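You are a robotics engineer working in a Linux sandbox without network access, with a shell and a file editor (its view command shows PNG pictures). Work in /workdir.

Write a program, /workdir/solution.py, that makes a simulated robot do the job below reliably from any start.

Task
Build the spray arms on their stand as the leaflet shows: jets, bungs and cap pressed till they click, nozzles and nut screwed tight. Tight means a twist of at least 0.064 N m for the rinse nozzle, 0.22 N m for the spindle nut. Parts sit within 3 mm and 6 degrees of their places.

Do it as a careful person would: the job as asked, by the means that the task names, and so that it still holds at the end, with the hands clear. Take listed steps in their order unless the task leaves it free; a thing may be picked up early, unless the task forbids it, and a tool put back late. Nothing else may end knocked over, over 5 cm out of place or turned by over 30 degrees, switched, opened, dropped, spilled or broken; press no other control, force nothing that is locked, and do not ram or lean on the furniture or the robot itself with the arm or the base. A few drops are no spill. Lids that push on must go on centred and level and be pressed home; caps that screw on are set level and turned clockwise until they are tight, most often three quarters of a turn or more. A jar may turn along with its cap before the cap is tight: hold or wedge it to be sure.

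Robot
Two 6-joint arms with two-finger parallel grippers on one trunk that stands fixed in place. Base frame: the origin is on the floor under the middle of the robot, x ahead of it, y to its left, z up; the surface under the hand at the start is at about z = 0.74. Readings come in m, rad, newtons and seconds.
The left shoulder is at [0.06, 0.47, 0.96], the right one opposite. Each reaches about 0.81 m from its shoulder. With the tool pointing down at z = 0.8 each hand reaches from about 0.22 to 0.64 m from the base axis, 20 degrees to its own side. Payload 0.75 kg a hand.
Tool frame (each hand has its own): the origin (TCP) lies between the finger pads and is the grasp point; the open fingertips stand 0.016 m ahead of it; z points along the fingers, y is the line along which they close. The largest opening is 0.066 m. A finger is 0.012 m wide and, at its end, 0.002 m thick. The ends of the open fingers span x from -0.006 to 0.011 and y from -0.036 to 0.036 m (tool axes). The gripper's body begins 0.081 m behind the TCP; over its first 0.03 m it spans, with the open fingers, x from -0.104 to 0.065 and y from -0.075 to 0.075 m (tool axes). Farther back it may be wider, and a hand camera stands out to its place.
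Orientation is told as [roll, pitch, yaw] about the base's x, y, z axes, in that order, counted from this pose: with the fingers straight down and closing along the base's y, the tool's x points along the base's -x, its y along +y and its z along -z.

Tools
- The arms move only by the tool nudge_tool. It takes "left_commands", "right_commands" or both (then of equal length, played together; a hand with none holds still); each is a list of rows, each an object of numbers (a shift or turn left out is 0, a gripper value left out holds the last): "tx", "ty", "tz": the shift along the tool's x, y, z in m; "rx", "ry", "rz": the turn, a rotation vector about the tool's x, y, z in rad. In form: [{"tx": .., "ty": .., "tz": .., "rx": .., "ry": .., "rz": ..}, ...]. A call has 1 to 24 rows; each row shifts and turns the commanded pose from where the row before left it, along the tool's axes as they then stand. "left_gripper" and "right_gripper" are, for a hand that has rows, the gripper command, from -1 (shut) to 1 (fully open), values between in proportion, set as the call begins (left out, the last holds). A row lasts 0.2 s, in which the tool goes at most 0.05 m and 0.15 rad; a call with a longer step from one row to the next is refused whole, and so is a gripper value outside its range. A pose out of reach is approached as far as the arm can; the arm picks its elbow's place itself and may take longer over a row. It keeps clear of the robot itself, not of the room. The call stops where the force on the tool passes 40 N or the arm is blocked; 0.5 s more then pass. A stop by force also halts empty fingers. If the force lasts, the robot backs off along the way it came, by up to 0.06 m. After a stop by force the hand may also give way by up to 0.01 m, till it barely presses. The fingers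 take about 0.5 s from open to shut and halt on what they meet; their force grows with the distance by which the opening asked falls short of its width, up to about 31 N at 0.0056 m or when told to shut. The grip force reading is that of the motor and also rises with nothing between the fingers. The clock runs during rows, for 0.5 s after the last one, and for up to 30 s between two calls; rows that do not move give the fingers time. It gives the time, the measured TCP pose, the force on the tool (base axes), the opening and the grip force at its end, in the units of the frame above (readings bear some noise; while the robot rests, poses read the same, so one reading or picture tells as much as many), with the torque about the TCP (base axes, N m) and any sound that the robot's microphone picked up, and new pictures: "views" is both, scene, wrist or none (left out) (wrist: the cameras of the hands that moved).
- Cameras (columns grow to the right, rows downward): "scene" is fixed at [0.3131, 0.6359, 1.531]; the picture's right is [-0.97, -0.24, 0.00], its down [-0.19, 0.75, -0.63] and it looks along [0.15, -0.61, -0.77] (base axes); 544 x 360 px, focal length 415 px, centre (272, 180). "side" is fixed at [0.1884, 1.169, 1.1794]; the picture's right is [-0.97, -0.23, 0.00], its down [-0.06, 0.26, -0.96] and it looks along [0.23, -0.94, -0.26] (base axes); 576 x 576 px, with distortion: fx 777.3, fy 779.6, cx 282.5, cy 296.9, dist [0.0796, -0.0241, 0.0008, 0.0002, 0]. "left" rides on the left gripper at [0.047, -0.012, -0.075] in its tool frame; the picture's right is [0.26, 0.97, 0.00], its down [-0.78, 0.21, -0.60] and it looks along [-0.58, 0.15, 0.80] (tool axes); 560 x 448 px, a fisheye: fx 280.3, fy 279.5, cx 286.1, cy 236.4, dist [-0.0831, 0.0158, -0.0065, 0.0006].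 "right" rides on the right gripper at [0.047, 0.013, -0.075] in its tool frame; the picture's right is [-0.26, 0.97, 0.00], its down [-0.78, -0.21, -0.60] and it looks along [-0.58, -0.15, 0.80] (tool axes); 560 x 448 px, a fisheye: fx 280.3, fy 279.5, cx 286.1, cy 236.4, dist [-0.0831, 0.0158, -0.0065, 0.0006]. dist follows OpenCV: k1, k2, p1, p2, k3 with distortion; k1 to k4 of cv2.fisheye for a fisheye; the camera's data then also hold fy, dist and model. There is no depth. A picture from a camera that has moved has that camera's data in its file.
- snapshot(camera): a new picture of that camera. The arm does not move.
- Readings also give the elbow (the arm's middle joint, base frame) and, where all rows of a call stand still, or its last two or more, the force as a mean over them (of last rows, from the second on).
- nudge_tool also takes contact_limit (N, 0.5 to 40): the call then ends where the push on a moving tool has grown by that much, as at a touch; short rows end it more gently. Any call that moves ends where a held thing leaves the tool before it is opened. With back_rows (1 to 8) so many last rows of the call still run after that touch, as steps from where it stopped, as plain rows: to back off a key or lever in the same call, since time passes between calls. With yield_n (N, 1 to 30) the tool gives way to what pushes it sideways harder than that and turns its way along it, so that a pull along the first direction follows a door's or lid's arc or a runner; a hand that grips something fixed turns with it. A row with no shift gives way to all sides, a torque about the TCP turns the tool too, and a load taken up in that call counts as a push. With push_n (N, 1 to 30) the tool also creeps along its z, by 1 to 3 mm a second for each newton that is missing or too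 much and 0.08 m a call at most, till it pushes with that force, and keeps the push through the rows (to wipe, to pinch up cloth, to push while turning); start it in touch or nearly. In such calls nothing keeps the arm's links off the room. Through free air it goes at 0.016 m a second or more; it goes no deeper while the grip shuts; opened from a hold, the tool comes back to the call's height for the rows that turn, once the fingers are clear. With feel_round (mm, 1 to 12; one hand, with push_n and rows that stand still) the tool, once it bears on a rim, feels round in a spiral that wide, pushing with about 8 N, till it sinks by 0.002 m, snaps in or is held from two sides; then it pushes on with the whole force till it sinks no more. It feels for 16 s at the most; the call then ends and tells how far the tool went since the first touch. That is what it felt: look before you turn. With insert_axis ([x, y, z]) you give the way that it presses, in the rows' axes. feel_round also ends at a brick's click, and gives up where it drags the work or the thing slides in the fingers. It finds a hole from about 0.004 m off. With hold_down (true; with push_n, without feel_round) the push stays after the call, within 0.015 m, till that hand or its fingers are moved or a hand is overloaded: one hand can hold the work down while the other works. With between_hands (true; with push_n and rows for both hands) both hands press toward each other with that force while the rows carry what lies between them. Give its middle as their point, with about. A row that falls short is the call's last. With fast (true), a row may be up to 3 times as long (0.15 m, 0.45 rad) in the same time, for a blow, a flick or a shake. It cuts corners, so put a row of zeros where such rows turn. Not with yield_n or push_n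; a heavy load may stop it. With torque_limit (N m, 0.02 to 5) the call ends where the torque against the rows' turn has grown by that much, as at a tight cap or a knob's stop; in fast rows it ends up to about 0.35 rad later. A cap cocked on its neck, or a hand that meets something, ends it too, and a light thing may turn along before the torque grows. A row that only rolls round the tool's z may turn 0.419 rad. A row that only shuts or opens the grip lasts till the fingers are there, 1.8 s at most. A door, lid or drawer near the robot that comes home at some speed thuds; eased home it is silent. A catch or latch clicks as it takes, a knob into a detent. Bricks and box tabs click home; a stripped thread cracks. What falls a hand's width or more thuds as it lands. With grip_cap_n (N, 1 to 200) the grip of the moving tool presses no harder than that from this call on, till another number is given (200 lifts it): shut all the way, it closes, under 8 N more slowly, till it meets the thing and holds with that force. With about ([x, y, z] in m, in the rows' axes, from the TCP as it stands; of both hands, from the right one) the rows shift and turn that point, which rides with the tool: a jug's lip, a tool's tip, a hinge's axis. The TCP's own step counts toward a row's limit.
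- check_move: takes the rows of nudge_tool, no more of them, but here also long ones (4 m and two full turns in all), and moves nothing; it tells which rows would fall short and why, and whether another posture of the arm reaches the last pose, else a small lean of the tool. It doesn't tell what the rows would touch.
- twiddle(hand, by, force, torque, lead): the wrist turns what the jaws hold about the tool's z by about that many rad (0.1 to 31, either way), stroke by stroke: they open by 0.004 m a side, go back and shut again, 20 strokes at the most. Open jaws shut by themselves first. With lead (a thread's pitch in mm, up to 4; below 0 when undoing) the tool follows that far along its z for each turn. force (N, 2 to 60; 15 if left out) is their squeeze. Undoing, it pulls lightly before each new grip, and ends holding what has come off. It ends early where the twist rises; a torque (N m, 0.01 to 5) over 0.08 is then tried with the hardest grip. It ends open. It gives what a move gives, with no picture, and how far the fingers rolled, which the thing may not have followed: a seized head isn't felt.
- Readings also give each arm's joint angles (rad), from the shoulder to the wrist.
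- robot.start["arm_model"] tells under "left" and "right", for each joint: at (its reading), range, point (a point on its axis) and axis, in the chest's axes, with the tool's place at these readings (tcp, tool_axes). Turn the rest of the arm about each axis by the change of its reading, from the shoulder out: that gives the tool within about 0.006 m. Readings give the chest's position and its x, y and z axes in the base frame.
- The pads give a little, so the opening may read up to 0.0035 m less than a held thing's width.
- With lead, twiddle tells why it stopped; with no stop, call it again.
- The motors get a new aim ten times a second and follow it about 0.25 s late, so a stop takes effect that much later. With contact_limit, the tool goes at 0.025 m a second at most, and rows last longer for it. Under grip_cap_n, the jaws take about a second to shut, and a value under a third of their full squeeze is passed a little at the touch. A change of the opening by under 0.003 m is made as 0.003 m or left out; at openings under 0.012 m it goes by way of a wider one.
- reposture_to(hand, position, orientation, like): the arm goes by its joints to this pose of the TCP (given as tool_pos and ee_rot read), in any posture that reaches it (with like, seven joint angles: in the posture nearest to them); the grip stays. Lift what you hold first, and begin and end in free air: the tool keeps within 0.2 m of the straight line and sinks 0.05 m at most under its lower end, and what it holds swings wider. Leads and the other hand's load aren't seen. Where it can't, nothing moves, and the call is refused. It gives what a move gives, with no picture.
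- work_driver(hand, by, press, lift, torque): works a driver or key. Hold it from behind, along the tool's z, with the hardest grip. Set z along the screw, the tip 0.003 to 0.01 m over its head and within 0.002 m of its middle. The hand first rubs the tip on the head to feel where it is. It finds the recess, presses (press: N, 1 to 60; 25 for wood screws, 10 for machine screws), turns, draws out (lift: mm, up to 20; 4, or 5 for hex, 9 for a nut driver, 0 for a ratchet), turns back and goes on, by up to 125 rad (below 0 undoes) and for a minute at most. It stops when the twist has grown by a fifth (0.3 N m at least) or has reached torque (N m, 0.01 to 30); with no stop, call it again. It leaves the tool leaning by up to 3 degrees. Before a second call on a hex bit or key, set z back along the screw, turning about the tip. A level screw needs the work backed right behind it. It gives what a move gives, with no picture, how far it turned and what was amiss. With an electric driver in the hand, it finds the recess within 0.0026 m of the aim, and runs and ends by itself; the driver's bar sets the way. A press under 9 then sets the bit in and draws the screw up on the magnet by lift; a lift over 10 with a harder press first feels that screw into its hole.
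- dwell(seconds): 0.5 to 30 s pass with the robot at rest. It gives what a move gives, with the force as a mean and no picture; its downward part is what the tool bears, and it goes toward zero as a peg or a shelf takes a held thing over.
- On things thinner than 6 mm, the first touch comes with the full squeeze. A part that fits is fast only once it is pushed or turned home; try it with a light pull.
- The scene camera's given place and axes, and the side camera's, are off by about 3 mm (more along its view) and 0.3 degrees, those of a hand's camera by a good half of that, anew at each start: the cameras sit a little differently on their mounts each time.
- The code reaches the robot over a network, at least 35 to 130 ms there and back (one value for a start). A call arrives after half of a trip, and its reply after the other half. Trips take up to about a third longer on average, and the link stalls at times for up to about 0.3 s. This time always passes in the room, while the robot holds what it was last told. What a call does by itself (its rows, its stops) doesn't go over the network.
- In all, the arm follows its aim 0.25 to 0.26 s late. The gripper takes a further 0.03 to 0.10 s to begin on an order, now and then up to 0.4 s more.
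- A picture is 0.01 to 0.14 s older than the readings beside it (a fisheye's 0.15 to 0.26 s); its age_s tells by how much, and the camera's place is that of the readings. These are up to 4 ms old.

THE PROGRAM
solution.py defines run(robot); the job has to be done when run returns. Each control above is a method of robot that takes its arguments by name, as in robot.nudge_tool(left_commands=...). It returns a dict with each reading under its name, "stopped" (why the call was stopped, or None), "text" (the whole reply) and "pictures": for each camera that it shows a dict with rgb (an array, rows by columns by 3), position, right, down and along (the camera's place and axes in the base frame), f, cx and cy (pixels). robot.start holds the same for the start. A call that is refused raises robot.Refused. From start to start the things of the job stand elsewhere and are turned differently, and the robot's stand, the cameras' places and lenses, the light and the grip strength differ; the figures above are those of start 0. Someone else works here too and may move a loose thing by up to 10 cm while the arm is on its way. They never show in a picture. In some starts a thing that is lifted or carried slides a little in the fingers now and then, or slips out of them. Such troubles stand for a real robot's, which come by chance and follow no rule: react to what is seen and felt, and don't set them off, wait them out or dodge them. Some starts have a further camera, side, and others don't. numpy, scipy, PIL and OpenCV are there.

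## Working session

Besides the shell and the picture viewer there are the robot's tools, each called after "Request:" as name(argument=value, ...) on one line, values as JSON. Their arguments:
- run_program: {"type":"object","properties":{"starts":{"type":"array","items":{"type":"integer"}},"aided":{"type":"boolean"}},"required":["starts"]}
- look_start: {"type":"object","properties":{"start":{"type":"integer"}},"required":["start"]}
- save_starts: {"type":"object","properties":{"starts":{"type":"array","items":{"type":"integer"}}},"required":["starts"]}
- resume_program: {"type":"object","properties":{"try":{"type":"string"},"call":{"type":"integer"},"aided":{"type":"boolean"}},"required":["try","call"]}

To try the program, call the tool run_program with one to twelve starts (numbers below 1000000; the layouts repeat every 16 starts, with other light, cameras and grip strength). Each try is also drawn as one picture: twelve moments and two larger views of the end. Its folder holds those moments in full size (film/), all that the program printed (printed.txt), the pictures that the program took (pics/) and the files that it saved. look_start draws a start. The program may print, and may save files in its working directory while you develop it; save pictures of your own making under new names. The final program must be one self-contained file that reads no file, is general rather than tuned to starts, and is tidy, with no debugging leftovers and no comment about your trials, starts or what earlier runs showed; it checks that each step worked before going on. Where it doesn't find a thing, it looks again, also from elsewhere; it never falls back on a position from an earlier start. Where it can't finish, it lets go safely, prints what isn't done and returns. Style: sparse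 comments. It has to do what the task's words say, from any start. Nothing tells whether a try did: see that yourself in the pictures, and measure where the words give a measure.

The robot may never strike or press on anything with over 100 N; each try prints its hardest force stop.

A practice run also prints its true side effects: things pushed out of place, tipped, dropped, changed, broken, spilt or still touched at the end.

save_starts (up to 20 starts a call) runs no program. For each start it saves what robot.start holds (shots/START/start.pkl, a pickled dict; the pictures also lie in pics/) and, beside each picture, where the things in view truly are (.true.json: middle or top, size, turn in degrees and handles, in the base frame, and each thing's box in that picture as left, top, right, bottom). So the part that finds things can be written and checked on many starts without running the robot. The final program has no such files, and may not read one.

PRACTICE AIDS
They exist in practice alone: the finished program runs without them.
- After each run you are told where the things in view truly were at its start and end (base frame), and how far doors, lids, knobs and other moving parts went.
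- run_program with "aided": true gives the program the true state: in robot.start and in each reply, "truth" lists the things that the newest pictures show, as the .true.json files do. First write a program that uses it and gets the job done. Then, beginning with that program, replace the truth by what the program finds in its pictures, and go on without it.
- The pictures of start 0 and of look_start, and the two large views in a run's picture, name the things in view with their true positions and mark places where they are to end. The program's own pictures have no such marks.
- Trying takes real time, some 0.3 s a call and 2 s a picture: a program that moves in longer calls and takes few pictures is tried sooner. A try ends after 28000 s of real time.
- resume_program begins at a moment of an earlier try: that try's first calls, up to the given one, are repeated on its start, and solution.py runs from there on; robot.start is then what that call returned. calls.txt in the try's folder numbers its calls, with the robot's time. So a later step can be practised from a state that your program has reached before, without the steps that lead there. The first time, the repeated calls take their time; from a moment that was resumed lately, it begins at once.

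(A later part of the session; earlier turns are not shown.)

View /workdir/v/scenes.png

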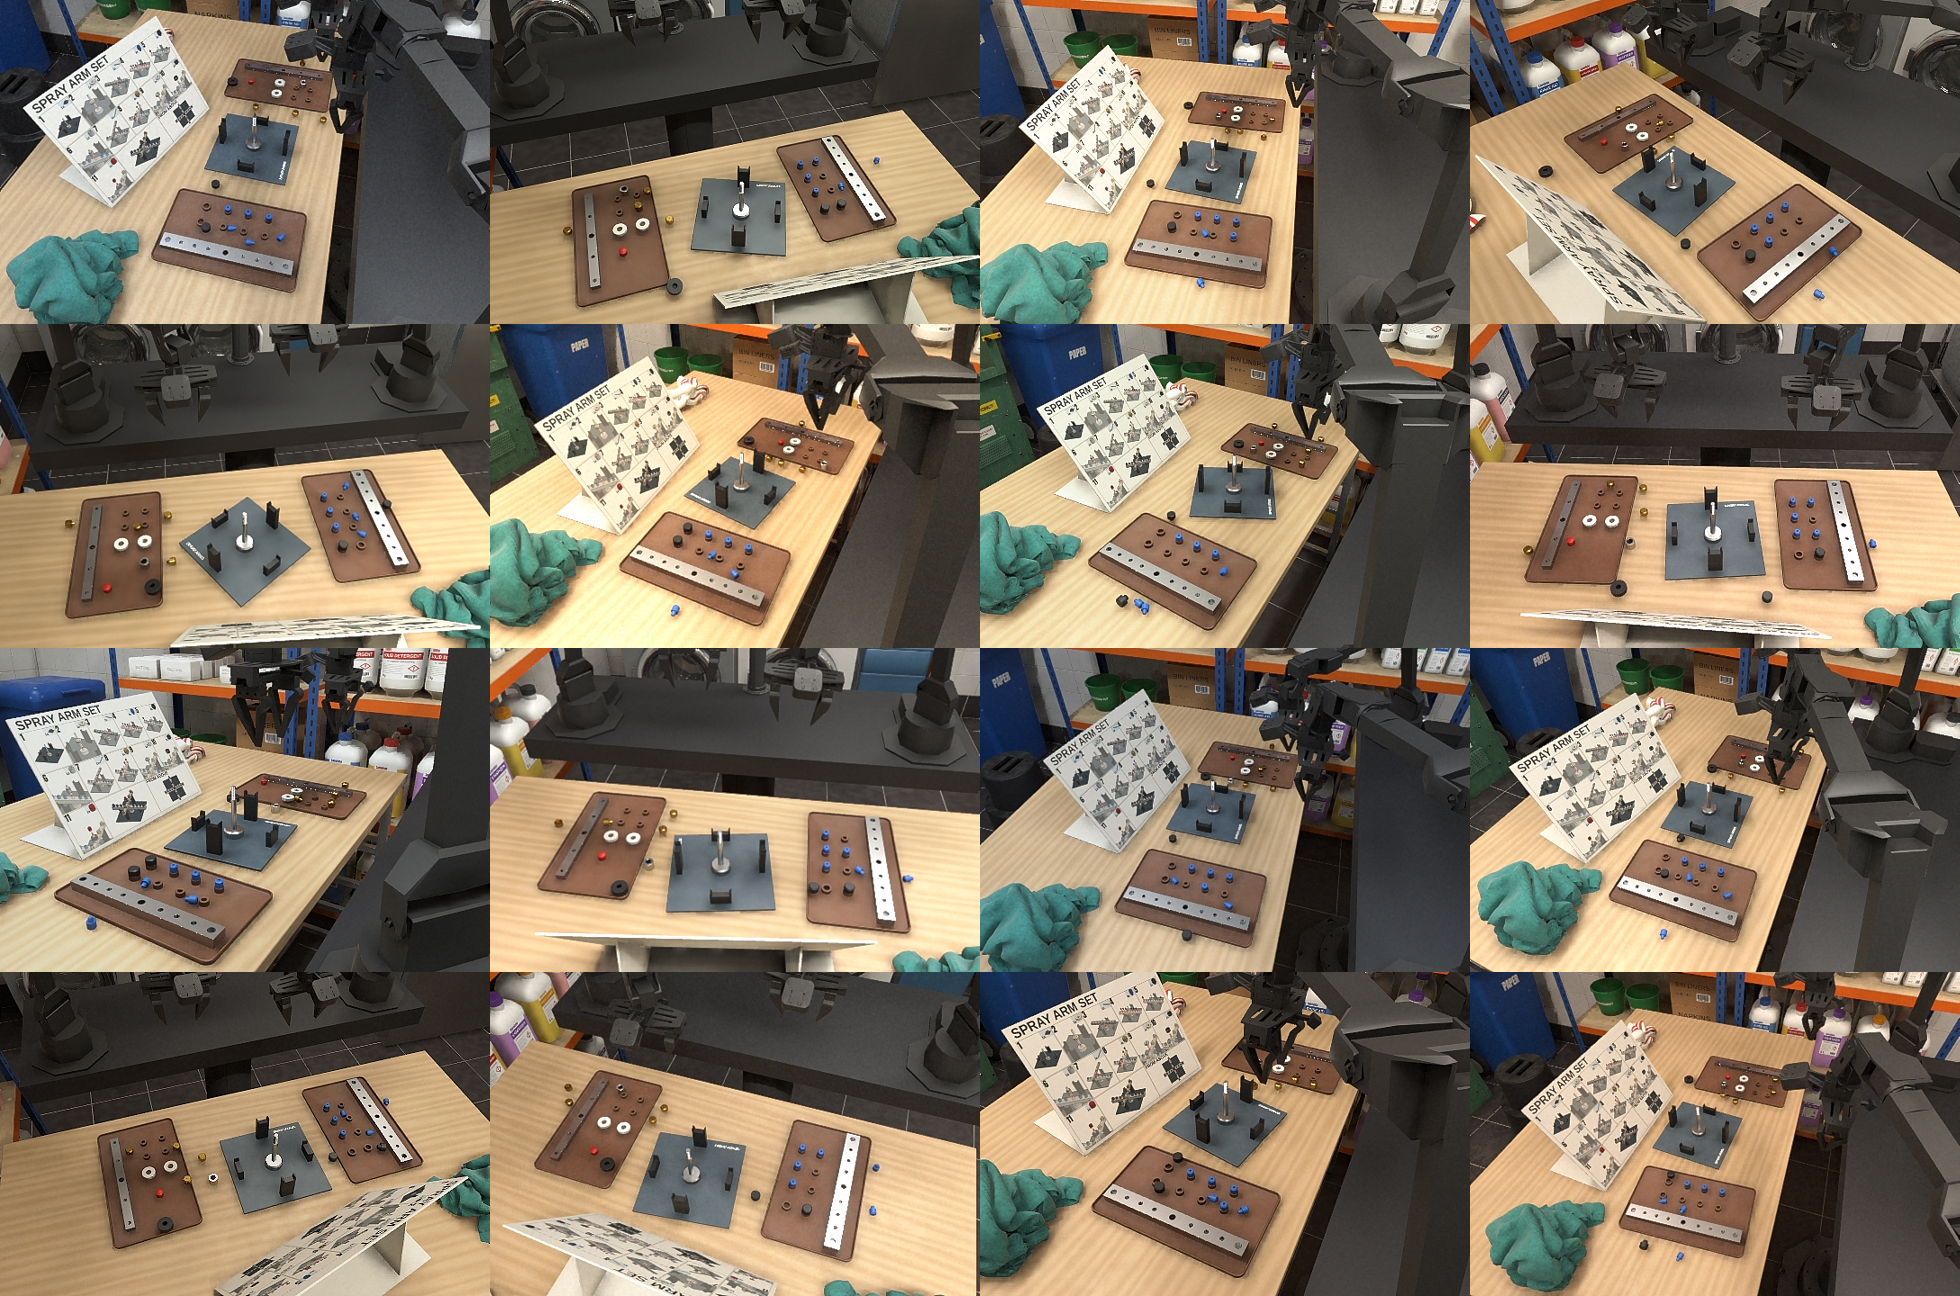

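View /workdir/v/s0.png

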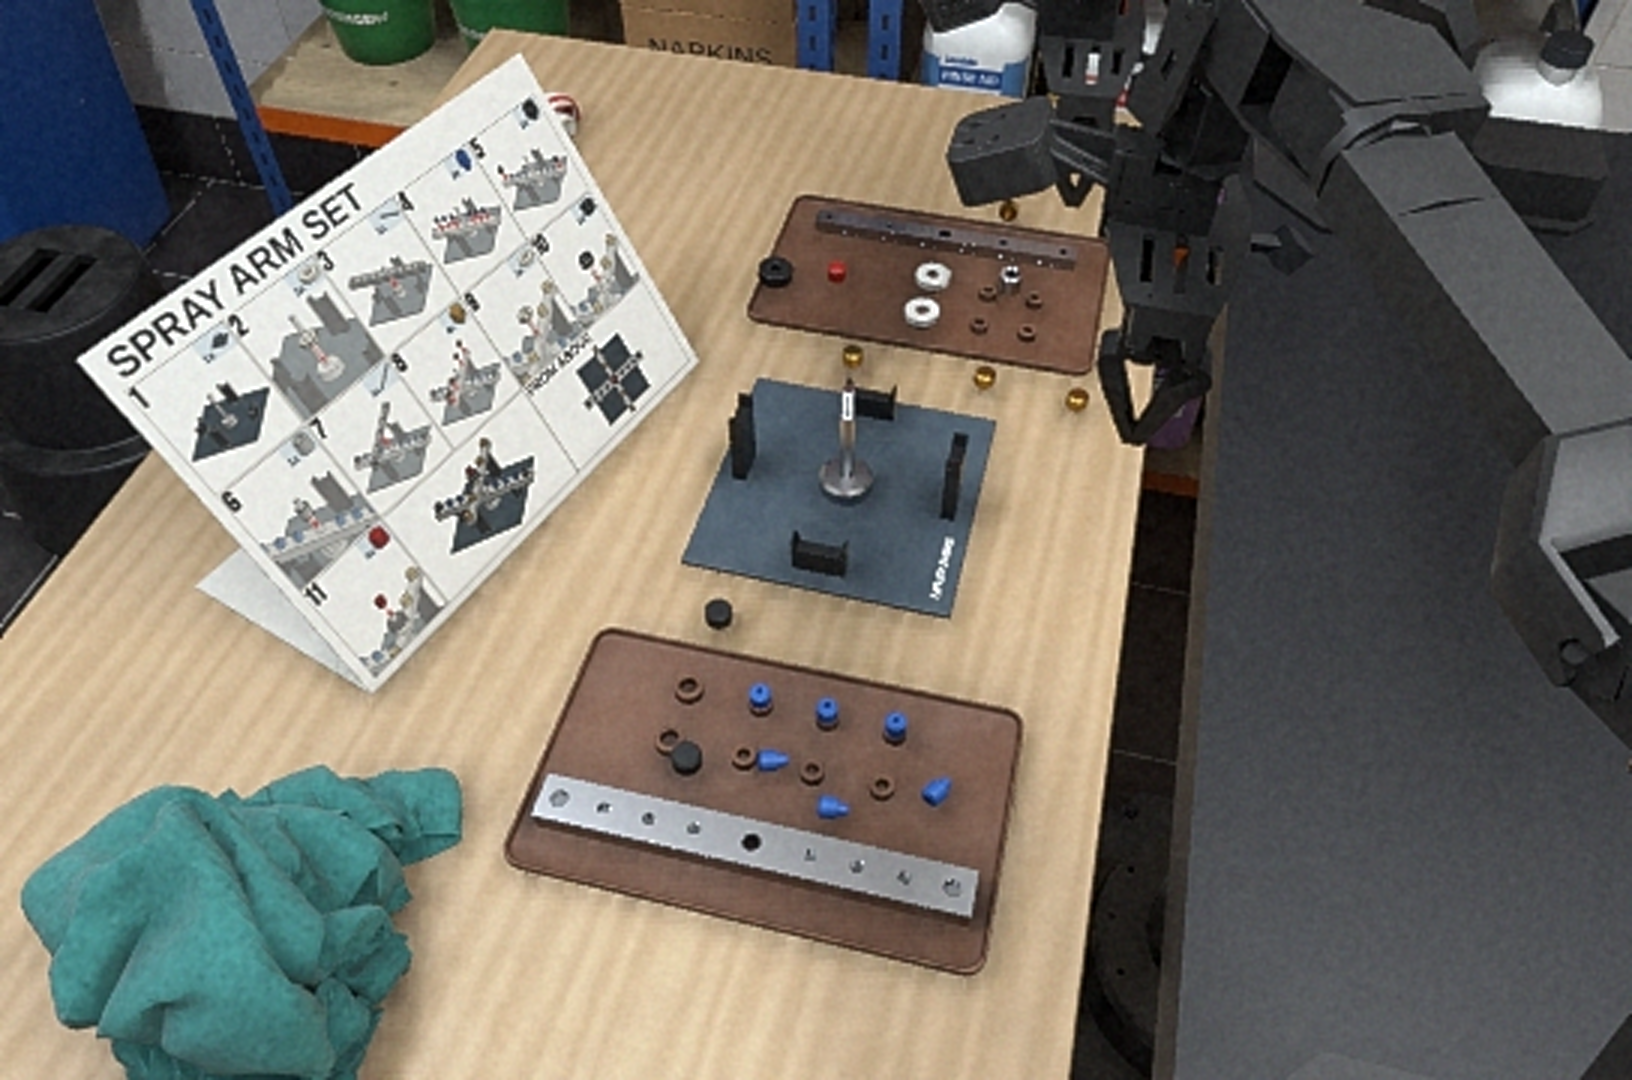

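```bash
cd /workdir; cat > tr.py <<'E'
import json,glob
def truth(s):
    out={}
    for f in glob.glob(f'shots/{s}/pics/*.true.json'):
        for t in json.load(open(f))['things']:
            out[(t['name'],tuple(t['centre']))]=t
    return [out[k] for k in sorted(out)]
if __name__=='__main__':
    for s in range(16):
        print('---',s)
        for t in truth(s):
            print('  ',t['name'],t['centre'],t['yaw'],t['tilt'],t['foot_top_z'], {k:v for k,v in t.items() if k not in('name','centre','yaw','tilt','foot_top_z','box','size')} or '')
E
python3 tr.py | head -330
```

```text
--- 0
   bearing ring [0.44, -0.322, 0.755] 90.0 0 [0.751, 0.759] 
   bearing ring [0.44, -0.268, 0.755] 90.0 0 [0.751, 0.759] 
   end bung [0.508, 0.24, 0.754] -103.0 0 [0.744, 0.765] 
   end bung [0.524, 0.112, 0.75] 56.0 0 [0.74, 0.761] 
   narrow rinse arm [0.44, -0.387, 0.751] 0.0 0 [0.744, 0.758] 
   rinse nozzle [0.284, -0.188, 0.75] 81.0 0 [0.74, 0.761] 
   rinse nozzle [0.385, -0.449, 0.749] -178.0 90 [0.736, 0.762] 
   spacer sleeve [0.366, -0.335, 0.754] 13.0 0 [0.744, 0.764] 
   spindle stand [0.46, -0.044, 0.801] -90.0 0 [0.74, 0.862] 
   wash jet [0.333, 0.218, 0.751] -66.0 90 [0.744, 0.759] 
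   wash jet [0.371, 0.179, 0.756] 90.0 0 [0.746, 0.767] 
   wash jet [0.4, 0.249, 0.751] -153.0 90 [0.744, 0.759] 
   wash jet [0.421, 0.179, 0.756] 90.0 0 [0.746, 0.767] 
   wash jet [0.45, 0.223, 0.751] -123.0 90 [0.744, 0.759] 
   wash jet [0.471, 0.179, 0.756] 90.0 0 [0.746, 0.767] 
   wide wash arm [0.446, 0.291, 0.753] 0.0 0 [0.744, 0.762] 
--- 1
   bearing ring [0.54, -0.272, 0.755] 90.0 0 [0.751, 0.759] 
   bearing ring [0.54, -0.218, 0.755] 90.0 0 [0.751, 0.759] 
   end bung [0.62, 0.22, 0.756] 90.0 0 [0.746, 0.767] 
   end bung [0.62, 0.265, 0.756] 90.0 0 [0.746, 0.767] 
   narrow rinse arm [0.54, -0.337, 0.751] 0.0 0 [0.744, 0.758] 
   rinse nozzle [0.442, -0.193, 0.754] -158.0 0 [0.744, 0.765] 
   rinse nozzle [0.507, -0.391, 0.75] 79.0 0 [0.74, 0.761] 
   spacer sleeve [0.422, -0.248, 0.754] -5.0 0 [0.744, 0.764] 
   spindle stand [0.57, 0.019, 0.801] -111.0 0 [0.74, 0.862] 
   wash jet [0.465, 0.22, 0.756] 90.0 0 [0.746, 0.767] 
   wash jet [0.465, 0.265, 0.756] 90.0 0 [0.746, 0.767] 
   wash jet [0.504, 0.432, 0.747] -124.0 90 [0.74, 0.755] 
   wash jet [0.515, 0.22, 0.756] 90.0 0 [0.746, 0.767] 
   wash jet [0.565, 0.22, 0.756] 90.0 0 [0.746, 0.767] 
   wash jet [0.565, 0.293, 0.751] -54.0 90 [0.744, 0.759] 
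   wide wash arm [0.54, 0.332, 0.753] 0.0 0 [0.744, 0.762] 
--- 2
   bearing ring [0.44, -0.272, 0.755] 90.0 0 [0.751, 0.759] 
   bearing ring [0.44, -0.218, 0.755] 90.0 0 [0.751, 0.759] 
   end bung [0.52, 0.265, 0.756] 90.0 0 [0.746, 0.767] 
   end bung [0.625, 0.13, 0.75] -89.0 0 [0.74, 0.761] 
   narrow rinse arm [0.44, -0.337, 0.751] 0.0 0 [0.744, 0.758] 
   rinse nozzle [0.334, -0.14, 0.75] 38.0 180 [0.74, 0.761] 
   rinse nozzle [0.413, -0.16, 0.749] 2.0 90 [0.738, 0.76] 
   spacer sleeve [0.5, -0.218, 0.754] 90.0 0 [0.744, 0.764] 
   spindle stand [0.465, 0.033, 0.801] -95.0 0 [0.74, 0.862] 
   wash jet [0.365, 0.22, 0.756] 90.0 0 [0.746, 0.767] 
   wash jet [0.365, 0.265, 0.756] 90.0 0 [0.746, 0.767] 
   wash jet [0.415, 0.22, 0.756] 90.0 0 [0.746, 0.767] 
   wash jet [0.415, 0.394, 0.747] -167.0 90 [0.74, 0.755] 
   wash jet [0.437, 0.264, 0.751] -62.0 90 [0.744, 0.759] 
   wash jet [0.465, 0.22, 0.756] 90.0 0 [0.746, 0.767] 
   wide wash arm [0.44, 0.332, 0.753] 0.0 0 [0.744, 0.762] 
--- 3
   bearing ring [0.44, -0.322, 0.755] 90.0 0 [0.751, 0.759] 
   bearing ring [0.44, -0.268, 0.755] 90.0 0 [0.751, 0.759] 
   end bung [0.511, 0.211, 0.756] 87.0 0 [0.746, 0.767] 
   end bung [0.588, 0.091, 0.75] 110.0 0 [0.74, 0.761] 
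   narrow rinse arm [0.44, -0.387, 0.751] 0.0 0 [0.744, 0.758] 
   rinse nozzle [0.38, -0.214, 0.75] -160.0 0 [0.74, 0.761] 
   rinse nozzle [0.417, -0.423, 0.754] 136.0 0 [0.744, 0.765] 
   spacer sleeve [0.5, -0.268, 0.754] 90.0 0 [0.744, 0.764] 
   spindle stand [0.492, -0.065, 0.801] 6.0 0 [0.74, 0.862] 
   wash jet [0.354, 0.175, 0.756] 87.0 0 [0.746, 0.767] 
   wash jet [0.374, 0.326, 0.753] -70.0 102 [0.742, 0.764] 
   wash jet [0.403, 0.172, 0.756] 87.0 0 [0.746, 0.767] 
   wash jet [0.453, 0.169, 0.756] 87.0 0 [0.746, 0.767] 
   wash jet [0.456, 0.214, 0.756] 87.0 0 [0.746, 0.767] 
   wash jet [0.474, 0.362, 0.747] 8.0 90 [0.739, 0.756] 
   wide wash arm [0.435, 0.283, 0.753] -3.0 0 [0.744, 0.762] 
--- 4
   bearing ring [0.44, -0.372, 0.755] 90.0 0 [0.751, 0.759] 
   bearing ring [0.44, -0.318, 0.755] 90.0 0 [0.751, 0.759] 
   end bung [0.416, 0.282, 0.754] -81.0 0 [0.744, 0.765] 
   end bung [0.522, 0.133, 0.756] 90.0 0 [0.746, 0.767] 
   narrow rinse arm [0.44, -0.437, 0.751] 0.0 0 [0.744, 0.758] 
   rinse nozzle [0.368, -0.264, 0.75] 175.0 0 [0.74, 0.761] 
   rinse nozzle [0.395, -0.336, 0.754] 169.0 0 [0.744, 0.765] 
   spacer sleeve [0.5, -0.318, 0.754] 90.0 0 [0.744, 0.764] 
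   spindle stand [0.48, -0.089, 0.801] 34.0 0 [0.74, 0.862] 
   wash jet [0.336, 0.201, 0.751] 53.0 90 [0.743, 0.76] 
   wash jet [0.367, 0.133, 0.756] 90.0 0 [0.746, 0.767] 
   wash jet [0.417, 0.133, 0.756] 90.0 0 [0.746, 0.767] 
   wash jet [0.44, 0.194, 0.751] 95.0 90 [0.743, 0.76] 
   wash jet [0.467, 0.133, 0.756] 90.0 0 [0.746, 0.767] 
   wash jet [0.491, 0.191, 0.751] 137.0 90 [0.743, 0.76] 
   wide wash arm [0.442, 0.245, 0.753] 0.0 0 [0.744, 0.762] 
--- 5
   bearing ring [0.44, -0.272, 0.755] 90.0 0 [0.751, 0.759] 
   bearing ring [0.44, -0.218, 0.755] 90.0 0 [0.751, 0.759] 
   end bung [0.516, 0.252, 0.756] 94.0 0 [0.746, 0.767] 
   end bung [0.52, 0.207, 0.756] 94.0 0 [0.746, 0.767] 
   narrow rinse arm [0.44, -0.337, 0.751] 0.0 0 [0.744, 0.758] 
   rinse nozzle [0.369, -0.155, 0.749] -1.0 90 [0.736, 0.762] 
   rinse nozzle [0.476, -0.159, 0.749] 0.0 90 [0.738, 0.76] 
   spacer sleeve [0.321, -0.194, 0.754] -111.0 0 [0.744, 0.764] 
   spindle stand [0.485, 0.006, 0.801] 175.0 0 [0.74, 0.862] 
   wash jet [0.362, 0.266, 0.751] -24.0 90 [0.744, 0.759] 
   wash jet [0.365, 0.195, 0.756] 94.0 0 [0.746, 0.767] 
   wash jet [0.415, 0.199, 0.756] 94.0 0 [0.746, 0.767] 
   wash jet [0.421, 0.396, 0.747] 11.0 90 [0.739, 0.756] 
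   wash jet [0.429, 0.248, 0.751] 46.0 90 [0.744, 0.759] 
   wash jet [0.465, 0.203, 0.756] 94.0 0 [0.746, 0.767] 
   wide wash arm [0.431, 0.313, 0.753] 4.0 0 [0.744, 0.762] 
--- 6
   bearing ring [0.49, -0.272, 0.755] 90.0 0 [0.751, 0.759] 
   bearing ring [0.49, -0.218, 0.755] 90.0 0 [0.751, 0.759] 
   end bung [0.511, 0.413, 0.751] -6.0 90 [0.739, 0.763] 
   end bung [0.582, 0.163, 0.75] 172.0 0 [0.74, 0.761] 
   narrow rinse arm [0.49, -0.337, 0.751] 0.0 0 [0.744, 0.758] 
   rinse nozzle [0.39, -0.22, 0.756] 90.0 0 [0.746, 0.767] 
   rinse nozzle [0.561, -0.395, 0.75] 130.0 0 [0.74, 0.761] 
   spacer sleeve [0.55, -0.218, 0.754] 90.0 0 [0.744, 0.764] 
   spindle stand [0.503, -0.014, 0.801] -62.0 0 [0.74, 0.862] 
   wash jet [0.377, 0.246, 0.751] -37.0 90 [0.744, 0.759] 
   wash jet [0.415, 0.22, 0.756] 90.0 0 [0.746, 0.767] 
   wash jet [0.461, 0.405, 0.747] -148.0 90 [0.737, 0.758] 
   wash jet [0.465, 0.22, 0.756] 90.0 0 [0.746, 0.767] 
   wash jet [0.483, 0.4, 0.747] 83.0 90 [0.739, 0.756] 
   wash jet [0.515, 0.22, 0.756] 90.0 0 [0.746, 0.767] 
   wide wash arm [0.49, 0.332, 0.753] 0.0 0 [0.744, 0.762] 
--- 7
   bearing ring [0.44, -0.322, 0.755] 90.0 0 [0.751, 0.759] 
   bearing ring [0.44, -0.268, 0.755] 90.0 0 [0.751, 0.759] 
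   end bung [0.52, 0.215, 0.756] 90.0 0 [0.746, 0.767] 
   end bung [0.63, 0.093, 0.75] 41.0 0 [0.74, 0.761] 
   narrow rinse arm [0.44, -0.387, 0.751] 0.0 0 [0.744, 0.758] 
   rinse nozzle [0.315, -0.297, 0.754] 128.0 0 [0.744, 0.765] 
   rinse nozzle [0.406, -0.197, 0.75] -8.0 0 [0.74, 0.761] 
   spacer sleeve [0.5, -0.214, 0.75] 0.0 0 [0.74, 0.76] 
   spindle stand [0.472, -0.025, 0.801] -85.0 0 [0.74, 0.862] 
   wash jet [0.365, 0.17, 0.756] 90.0 0 [0.746, 0.767] 
   wash jet [0.365, 0.215, 0.756] 90.0 0 [0.746, 0.767] 
   wash jet [0.415, 0.17, 0.756] 90.0 0 [0.746, 0.767] 
   wash jet [0.465, 0.17, 0.756] 90.0 0 [0.746, 0.767] 
   wash jet [0.465, 0.215, 0.756] 90.0 0 [0.746, 0.767] 
   wash jet [0.48, 0.344, 0.747] 98.0 90 [0.74, 0.755] 
   wide wash arm [0.44, 0.282, 0.753] 0.0 0 [0.744, 0.762] 
--- 8
   bearing ring [0.49, -0.222, 0.755] 90.0 0 [0.751, 0.759] 
   bearing ring [0.491, -0.168, 0.755] 91.0 0 [0.751, 0.759] 
   end bung [0.57, 0.27, 0.756] 90.0 0 [0.746, 0.767] 
   end bung [0.57, 0.315, 0.756] 90.0 0 [0.746, 0.767] 
   narrow rinse arm [0.49, -0.287, 0.751] 0.0 0 [0.744, 0.758] 
   rinse nozzle [0.38, -0.19, 0.753] 21.0 90 [0.742, 0.764] 
   rinse nozzle [0.39, -0.247, 0.754] 106.0 0 [0.744, 0.765] 
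   spacer sleeve [0.492, -0.097, 0.75] 133.0 0 [0.74, 0.76] 
   spindle stand [0.504, 0.077, 0.801] 6.0 0 [0.74, 0.862] 
   wash jet [0.415, 0.27, 0.756] 90.0 0 [0.746, 0.767] 
   wash jet [0.434, 0.324, 0.751] 3.0 90 [0.744, 0.759] 
   wash jet [0.465, 0.27, 0.756] 90.0 0 [0.746, 0.767] 
   wash jet [0.515, 0.27, 0.756] 90.0 0 [0.746, 0.767] 
   wash jet [0.532, 0.45, 0.75] 87.0 180 [0.74, 0.761] 
   wash jet [0.534, 0.327, 0.751] 114.0 90 [0.744, 0.759] 
   wide wash arm [0.49, 0.382, 0.753] 0.0 0 [0.744, 0.762] 
--- 9
   bearing ring [0.435, -0.275, 0.755] 89.0 0 [0.751, 0.759] 
   bearing ring [0.435, -0.221, 0.755] 89.0 0 [0.751, 0.759] 
   end bung [0.52, 0.265, 0.756] 90.0 0 [0.746, 0.767] 
   end bung [0.527, 0.193, 0.754] -164.0 0 [0.744, 0.765] 
   narrow rinse arm [0.434, -0.34, 0.751] -1.0 0 [0.744, 0.758] 
   rinse nozzle [0.395, -0.161, 0.75] -148.0 0 [0.74, 0.761] 
   rinse nozzle [0.401, -0.421, 0.75] 157.0 180 [0.74, 0.761] 
   spacer sleeve [0.504, -0.165, 0.75] -171.0 0 [0.74, 0.76] 
   spindle stand [0.493, -0.007, 0.801] 9.0 0 [0.74, 0.862] 
   wash jet [0.365, 0.22, 0.756] 90.0 0 [0.746, 0.767] 
   wash jet [0.415, 0.22, 0.756] 90.0 0 [0.746, 0.767] 
   wash jet [0.415, 0.265, 0.756] 90.0 0 [0.746, 0.767] 
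   wash jet [0.463, 0.292, 0.751] 8.0 90 [0.744, 0.759] 
   wash jet [0.465, 0.22, 0.756] 90.0 0 [0.746, 0.767] 
   wash jet [0.467, 0.394, 0.747] 14.0 90 [0.739, 0.756] 
   wide wash arm [0.44, 0.332, 0.753] 0.0 0 [0.744, 0.762] 
--- 10
   bearing ring [0.533, -0.277, 0.755] 90.0 0 [0.751, 0.759] 
   bearing ring [0.533, -0.223, 0.755] 90.0 0 [0.751, 0.759] 
   end bung [0.514, 0.392, 0.75] -110.0 0 [0.74, 0.761] 
   end bung [0.653, 0.135, 0.75] -57.0 0 [0.74, 0.761] 
   narrow rinse arm [0.532, -0.342, 0.751] 0.0 0 [0.744, 0.758] 
   rinse nozzle [0.475, -0.408, 0.749] 9.0 90 [0.738, 0.76] 
   rinse nozzle [0.485, -0.247, 0.754] -32.0 0 [0.744, 0.765] 
   spacer sleeve [0.567, -0.156, 0.75] 136.0 0 [0.74, 0.76] 
   spindle stand [0.582, -0.014, 0.801] -89.0 0 [0.74, 0.862] 
   wash jet [0.448, 0.293, 0.751] -49.0 90 [0.744, 0.759] 
   wash jet [0.465, 0.22, 0.756] 90.0 0 [0.746, 0.767] 
   wash jet [0.515, 0.22, 0.756] 90.0 0 [0.746, 0.767] 
   wash jet [0.515, 0.265, 0.756] 90.0 0 [0.746, 0.767] 
   wash jet [0.565, 0.22, 0.756] 90.0 0 [0.746, 0.767] 
   wash jet [0.596, 0.263, 0.751] -57.0 90 [0.744, 0.759] 
   wide wash arm [0.54, 0.332, 0.753] 0.0 0 [0.744, 0.762] 
--- 11
   bearing ring [0.44, -0.322, 0.755] 90.0 0 [0.751, 0.759] 
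   bearing ring [0.44, -0.268, 0.755] 90.0 0 [0.751, 0.759] 
   end bung [0.509, 0.23, 0.754] 4.0 0 [0.744, 0.765] 
   end bung [0.529, 0.108, 0.751] 172.0 90 [0.738, 0.764] 
   narrow rinse arm [0.44, -0.387, 0.751] 0.0 0 [0.744, 0.758] 
   rinse nozzle [0.351, -0.25, 0.754] -87.0 0 [0.744, 0.765] 
   rinse nozzle [0.5, -0.199, 0.75] -44.0 0 [0.74, 0.761] 
   spacer sleeve [0.49, -0.274, 0.754] 140.0 0 [0.744, 0.764] 
   spindle stand [0.502, -0.026, 0.801] -87.0 0 [0.74, 0.862] 
   wash jet [0.34, 0.218, 0.751] -70.0 90 [0.744, 0.759] 
   wash jet [0.381, 0.167, 0.756] 94.0 0 [0.746, 0.767] 
   wash jet [0.431, 0.171, 0.756] 94.0 0 [0.746, 0.767] 
   wash jet [0.437, 0.366, 0.747] 15.0 90 [0.739, 0.756] 
   wash jet [0.449, 0.21, 0.751] -28.0 90 [0.744, 0.759] 
   wash jet [0.48, 0.174, 0.756] 94.0 0 [0.746, 0.767] 
   wide wash arm [0.447, 0.284, 0.753] 4.0 0 [0.744, 0.762] 
--- 12
   bearing ring [0.481, -0.276, 0.755] 92.0 0 [0.751, 0.759] 
   bearing ring [0.483, -0.33, 0.755] 92.0 0 [0.751, 0.759] 
   end bung [0.572, 0.116, 0.75] -17.0 0 [0.74, 0.761] 
   end bung [0.581, 0.246, 0.755] 159.0 90 [0.742, 0.768] 
   narrow rinse arm [0.485, -0.395, 0.751] 2.0 0 [0.744, 0.758] 
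   rinse nozzle [0.475, -0.195, 0.75] -157.0 0 [0.74, 0.761] 
   rinse nozzle [0.532, -0.245, 0.754] -121.0 0 [0.744, 0.765] 
   spacer sleeve [0.545, -0.185, 0.75] -85.0 0 [0.74, 0.76] 
   spindle stand [0.543, -0.031, 0.801] -90.0 0 [0.74, 0.862] 
   wash jet [0.415, 0.17, 0.756] 90.0 0 [0.746, 0.767] 
   wash jet [0.44, 0.342, 0.747] 41.0 90 [0.74, 0.755] 
   wash jet [0.445, 0.206, 0.751] -97.0 90 [0.743, 0.76] 
   wash jet [0.465, 0.17, 0.756] 90.0 0 [0.746, 0.767] 
   wash jet [0.515, 0.17, 0.756] 90.0 0 [0.746, 0.767] 
   wash jet [0.528, 0.244, 0.751] -5.0 90 [0.743, 0.76] 
   wide wash arm [0.49, 0.282, 0.753] 0.0 0 [0.744, 0.762] 
--- 13
   bearing ring [0.44, -0.322, 0.755] 90.0 0 [0.751, 0.759] 
   bearing ring [0.44, -0.268, 0.755] 90.0 0 [0.751, 0.759] 
   end bung [0.519, 0.098, 0.75] 56.0 0 [0.74, 0.761] 
   end bung [0.52, 0.215, 0.756] 90.0 0 [0.746, 0.767] 
   narrow rinse arm [0.44, -0.387, 0.751] 0.0 0 [0.744, 0.758] 
   rinse nozzle [0.36, -0.473, 0.75] 169.0 180 [0.74, 0.761] 
   rinse nozzle [0.395, -0.21, 0.75] -14.0 0 [0.74, 0.761] 
   spacer sleeve [0.327, -0.332, 0.754] -11.0 0 [0.744, 0.764] 
   spindle stand [0.514, -0.058, 0.801] -83.0 0 [0.74, 0.862] 
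   wash jet [0.358, 0.349, 0.75] 83.0 180 [0.74, 0.761] 
   wash jet [0.365, 0.17, 0.756] 90.0 0 [0.746, 0.767] 
   wash jet [0.365, 0.215, 0.756] 90.0 0 [0.746, 0.767] 
   wash jet [0.415, 0.17, 0.756] 90.0 0 [0.746, 0.767] 
   wash jet [0.465, 0.17, 0.756] 90.0 0 [0.746, 0.767] 
   wash jet [0.471, 0.356, 0.747] 100.0 90 [0.739, 0.756] 
   wide wash arm [0.44, 0.282, 0.753] 0.0 0 [0.744, 0.762] 
--- 14
   bearing ring [0.44, -0.322, 0.755] 90.0 0 [0.751, 0.759] 
   bearing ring [0.44, -0.268, 0.755] 90.0 0 [0.751, 0.759] 
   end bung [0.509, 0.236, 0.754] -42.0 0 [0.744, 0.765] 
   end bung [0.518, 0.148, 0.754] 109.0 0 [0.744, 0.765] 
   narrow rinse arm [0.44, -0.387, 0.751] 0.0 0 [0.744, 0.758] 
   rinse nozzle [0.33, -0.237, 0.754] 153.0 0 [0.744, 0.765] 
   rinse nozzle [0.474, -0.175, 0.75] -53.0 180 [0.74, 0.761] 
   spacer sleeve [0.5, -0.268, 0.754] 90.0 0 [0.744, 0.764] 
   spindle stand [0.483, -0.019, 0.801] -10.0 0 [0.74, 0.862] 
   wash jet [0.336, 0.21, 0.751] 5.0 90 [0.744, 0.759] 
   wash jet [0.37, 0.177, 0.756] 90.0 0 [0.746, 0.767] 
   wash jet [0.371, 0.222, 0.756] 90.0 0 [0.746, 0.767] 
   wash jet [0.402, 0.209, 0.751] 7.0 90 [0.744, 0.759] 
   wash jet [0.42, 0.177, 0.756] 90.0 0 [0.746, 0.767] 
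   wash jet [0.47, 0.176, 0.756] 90.0 0 [0.746, 0.767] 
   wide wash arm [0.446, 0.289, 0.753] 0.0 0 [0.744, 0.762] 
--- 15
   bearing ring [0.54, -0.372, 0.755] 90.0 0 [0.751, 0.759] 
   bearing ring [0.54, -0.318, 0.755] 90.0 0 [0.751, 0.759] 
   end bung [0.612, 0.304, 0.751] -175.0 90 [0.736, 0.766] 
   end bung [0.628, 0.098, 0.755] 60.0 10 [0.742, 0.768] 
   narrow rinse arm [0.54, -0.437, 0.751] 0.0 0 [0.744, 0.758] 
   rinse nozzle [0.422, -0.336, 0.754] -124.0 0 [0.744, 0.765] 
   rinse nozzle [0.538, -0.251, 0.75] 33.0 0 [0.74, 0.761] 
   spacer sleeve [0.6, -0.318, 0.754] 90.0 0 [0.744, 0.764] 
   spindle stand [0.611, -0.085, 0.801] -93.0 0 [0.74, 0.862] 
   wash jet [0.473, 0.107, 0.756] 94.0 0 [0.746, 0.767] 
   wash jet [0.519, 0.304, 0.747] 167.0 90 [0.739, 0.756] 
   wash jet [0.523, 0.11, 0.756] 94.0 0 [0.746, 0.767] 
   wash jet [0.557, 0.187, 0.751] 14.0 90 [0.744, 0.759] 
   wash jet [0.573, 0.114, 0.756] 94.0 0 [0.746, 0.767] 
   wash jet [0.617, 0.18, 0.751] 115.0 90 [0.743, 0.76] 
   wide wash arm [0.54, 0.224, 0.753] 4.0 0 [0.744, 0.762] 
```

Request:
look_start(start=8)

```text
time: 0.0
left_tool_pos: [0.3478, 0.2307, 1.0263]
left_ee_rot: [0.009, 0.01, -0.002]
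left_contact_force: [0.1, -0.9, 0.2]
left_ft_torque: [0.05, -0.03, -0.01]
left_grip_width: 0.066
left_grip_force: 0.1
left_joint angles: [0.693, 0.065, 0.0, 1.604, 0.0, 1.487, 0.691]
left_elbow: [0.1212, 0.4201, 1.2559]
right_tool_pos: [0.3383, -0.0964, 0.9836]
right_ee_rot: [-0.01, 0.011, 0.005]
right_contact_force: [-0.2, 0.6, -0.3]
right_ft_torque: [-0.04, 0.04, 0.0]
right_grip_width: 0.066
right_grip_force: 0.1
right_joint angles: [0.93, 0.394, 0.0, 1.279, 0.003, 1.484, 0.923]
right_elbow: [0.162, -0.333, 1.2139]
chest position: [0.0001, 0.0, 0.9599]
chest axes: [[1.0, 0.0004, 0.0], [-0.0004, 1.0, 0.0], [0.0, 0.0, 1.0]]
pictures: runs/002_start8/pics/000_scene.png, runs/002_start8/pics/000_right.png, runs/002_start8/pics/000_left.png, runs/002_start8/pics/000_side.png
```

View /workdir/runs/002_start8/pics/000_scene.png

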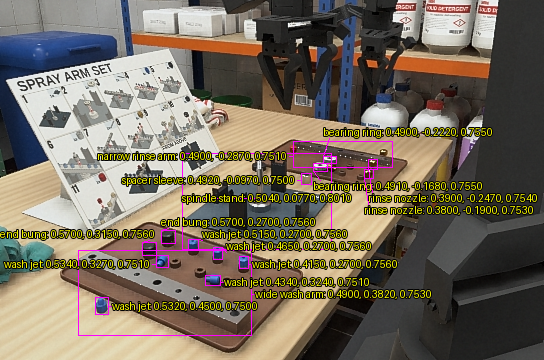

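```bash
cd /workdir; python3 -c "
from mont import *
mont([f'shots/{i}/pics/000_{c}.png' for i in (0,8) for c in ('right','left')],'v/w.png',2,1.7)
mont([f'shots/{i}/pics/000_side.png' for i in range(16)],'v/sides.png',4,0.8)
"; ls -R runs
```

```text
runs:
002_start8

runs/002_start8:
pics

runs/002_start8/pics:
000_left.json
000_left.png
000_right.json
000_right.png
000_scene.json
000_scene.png
000_side.json
000_side.png
```

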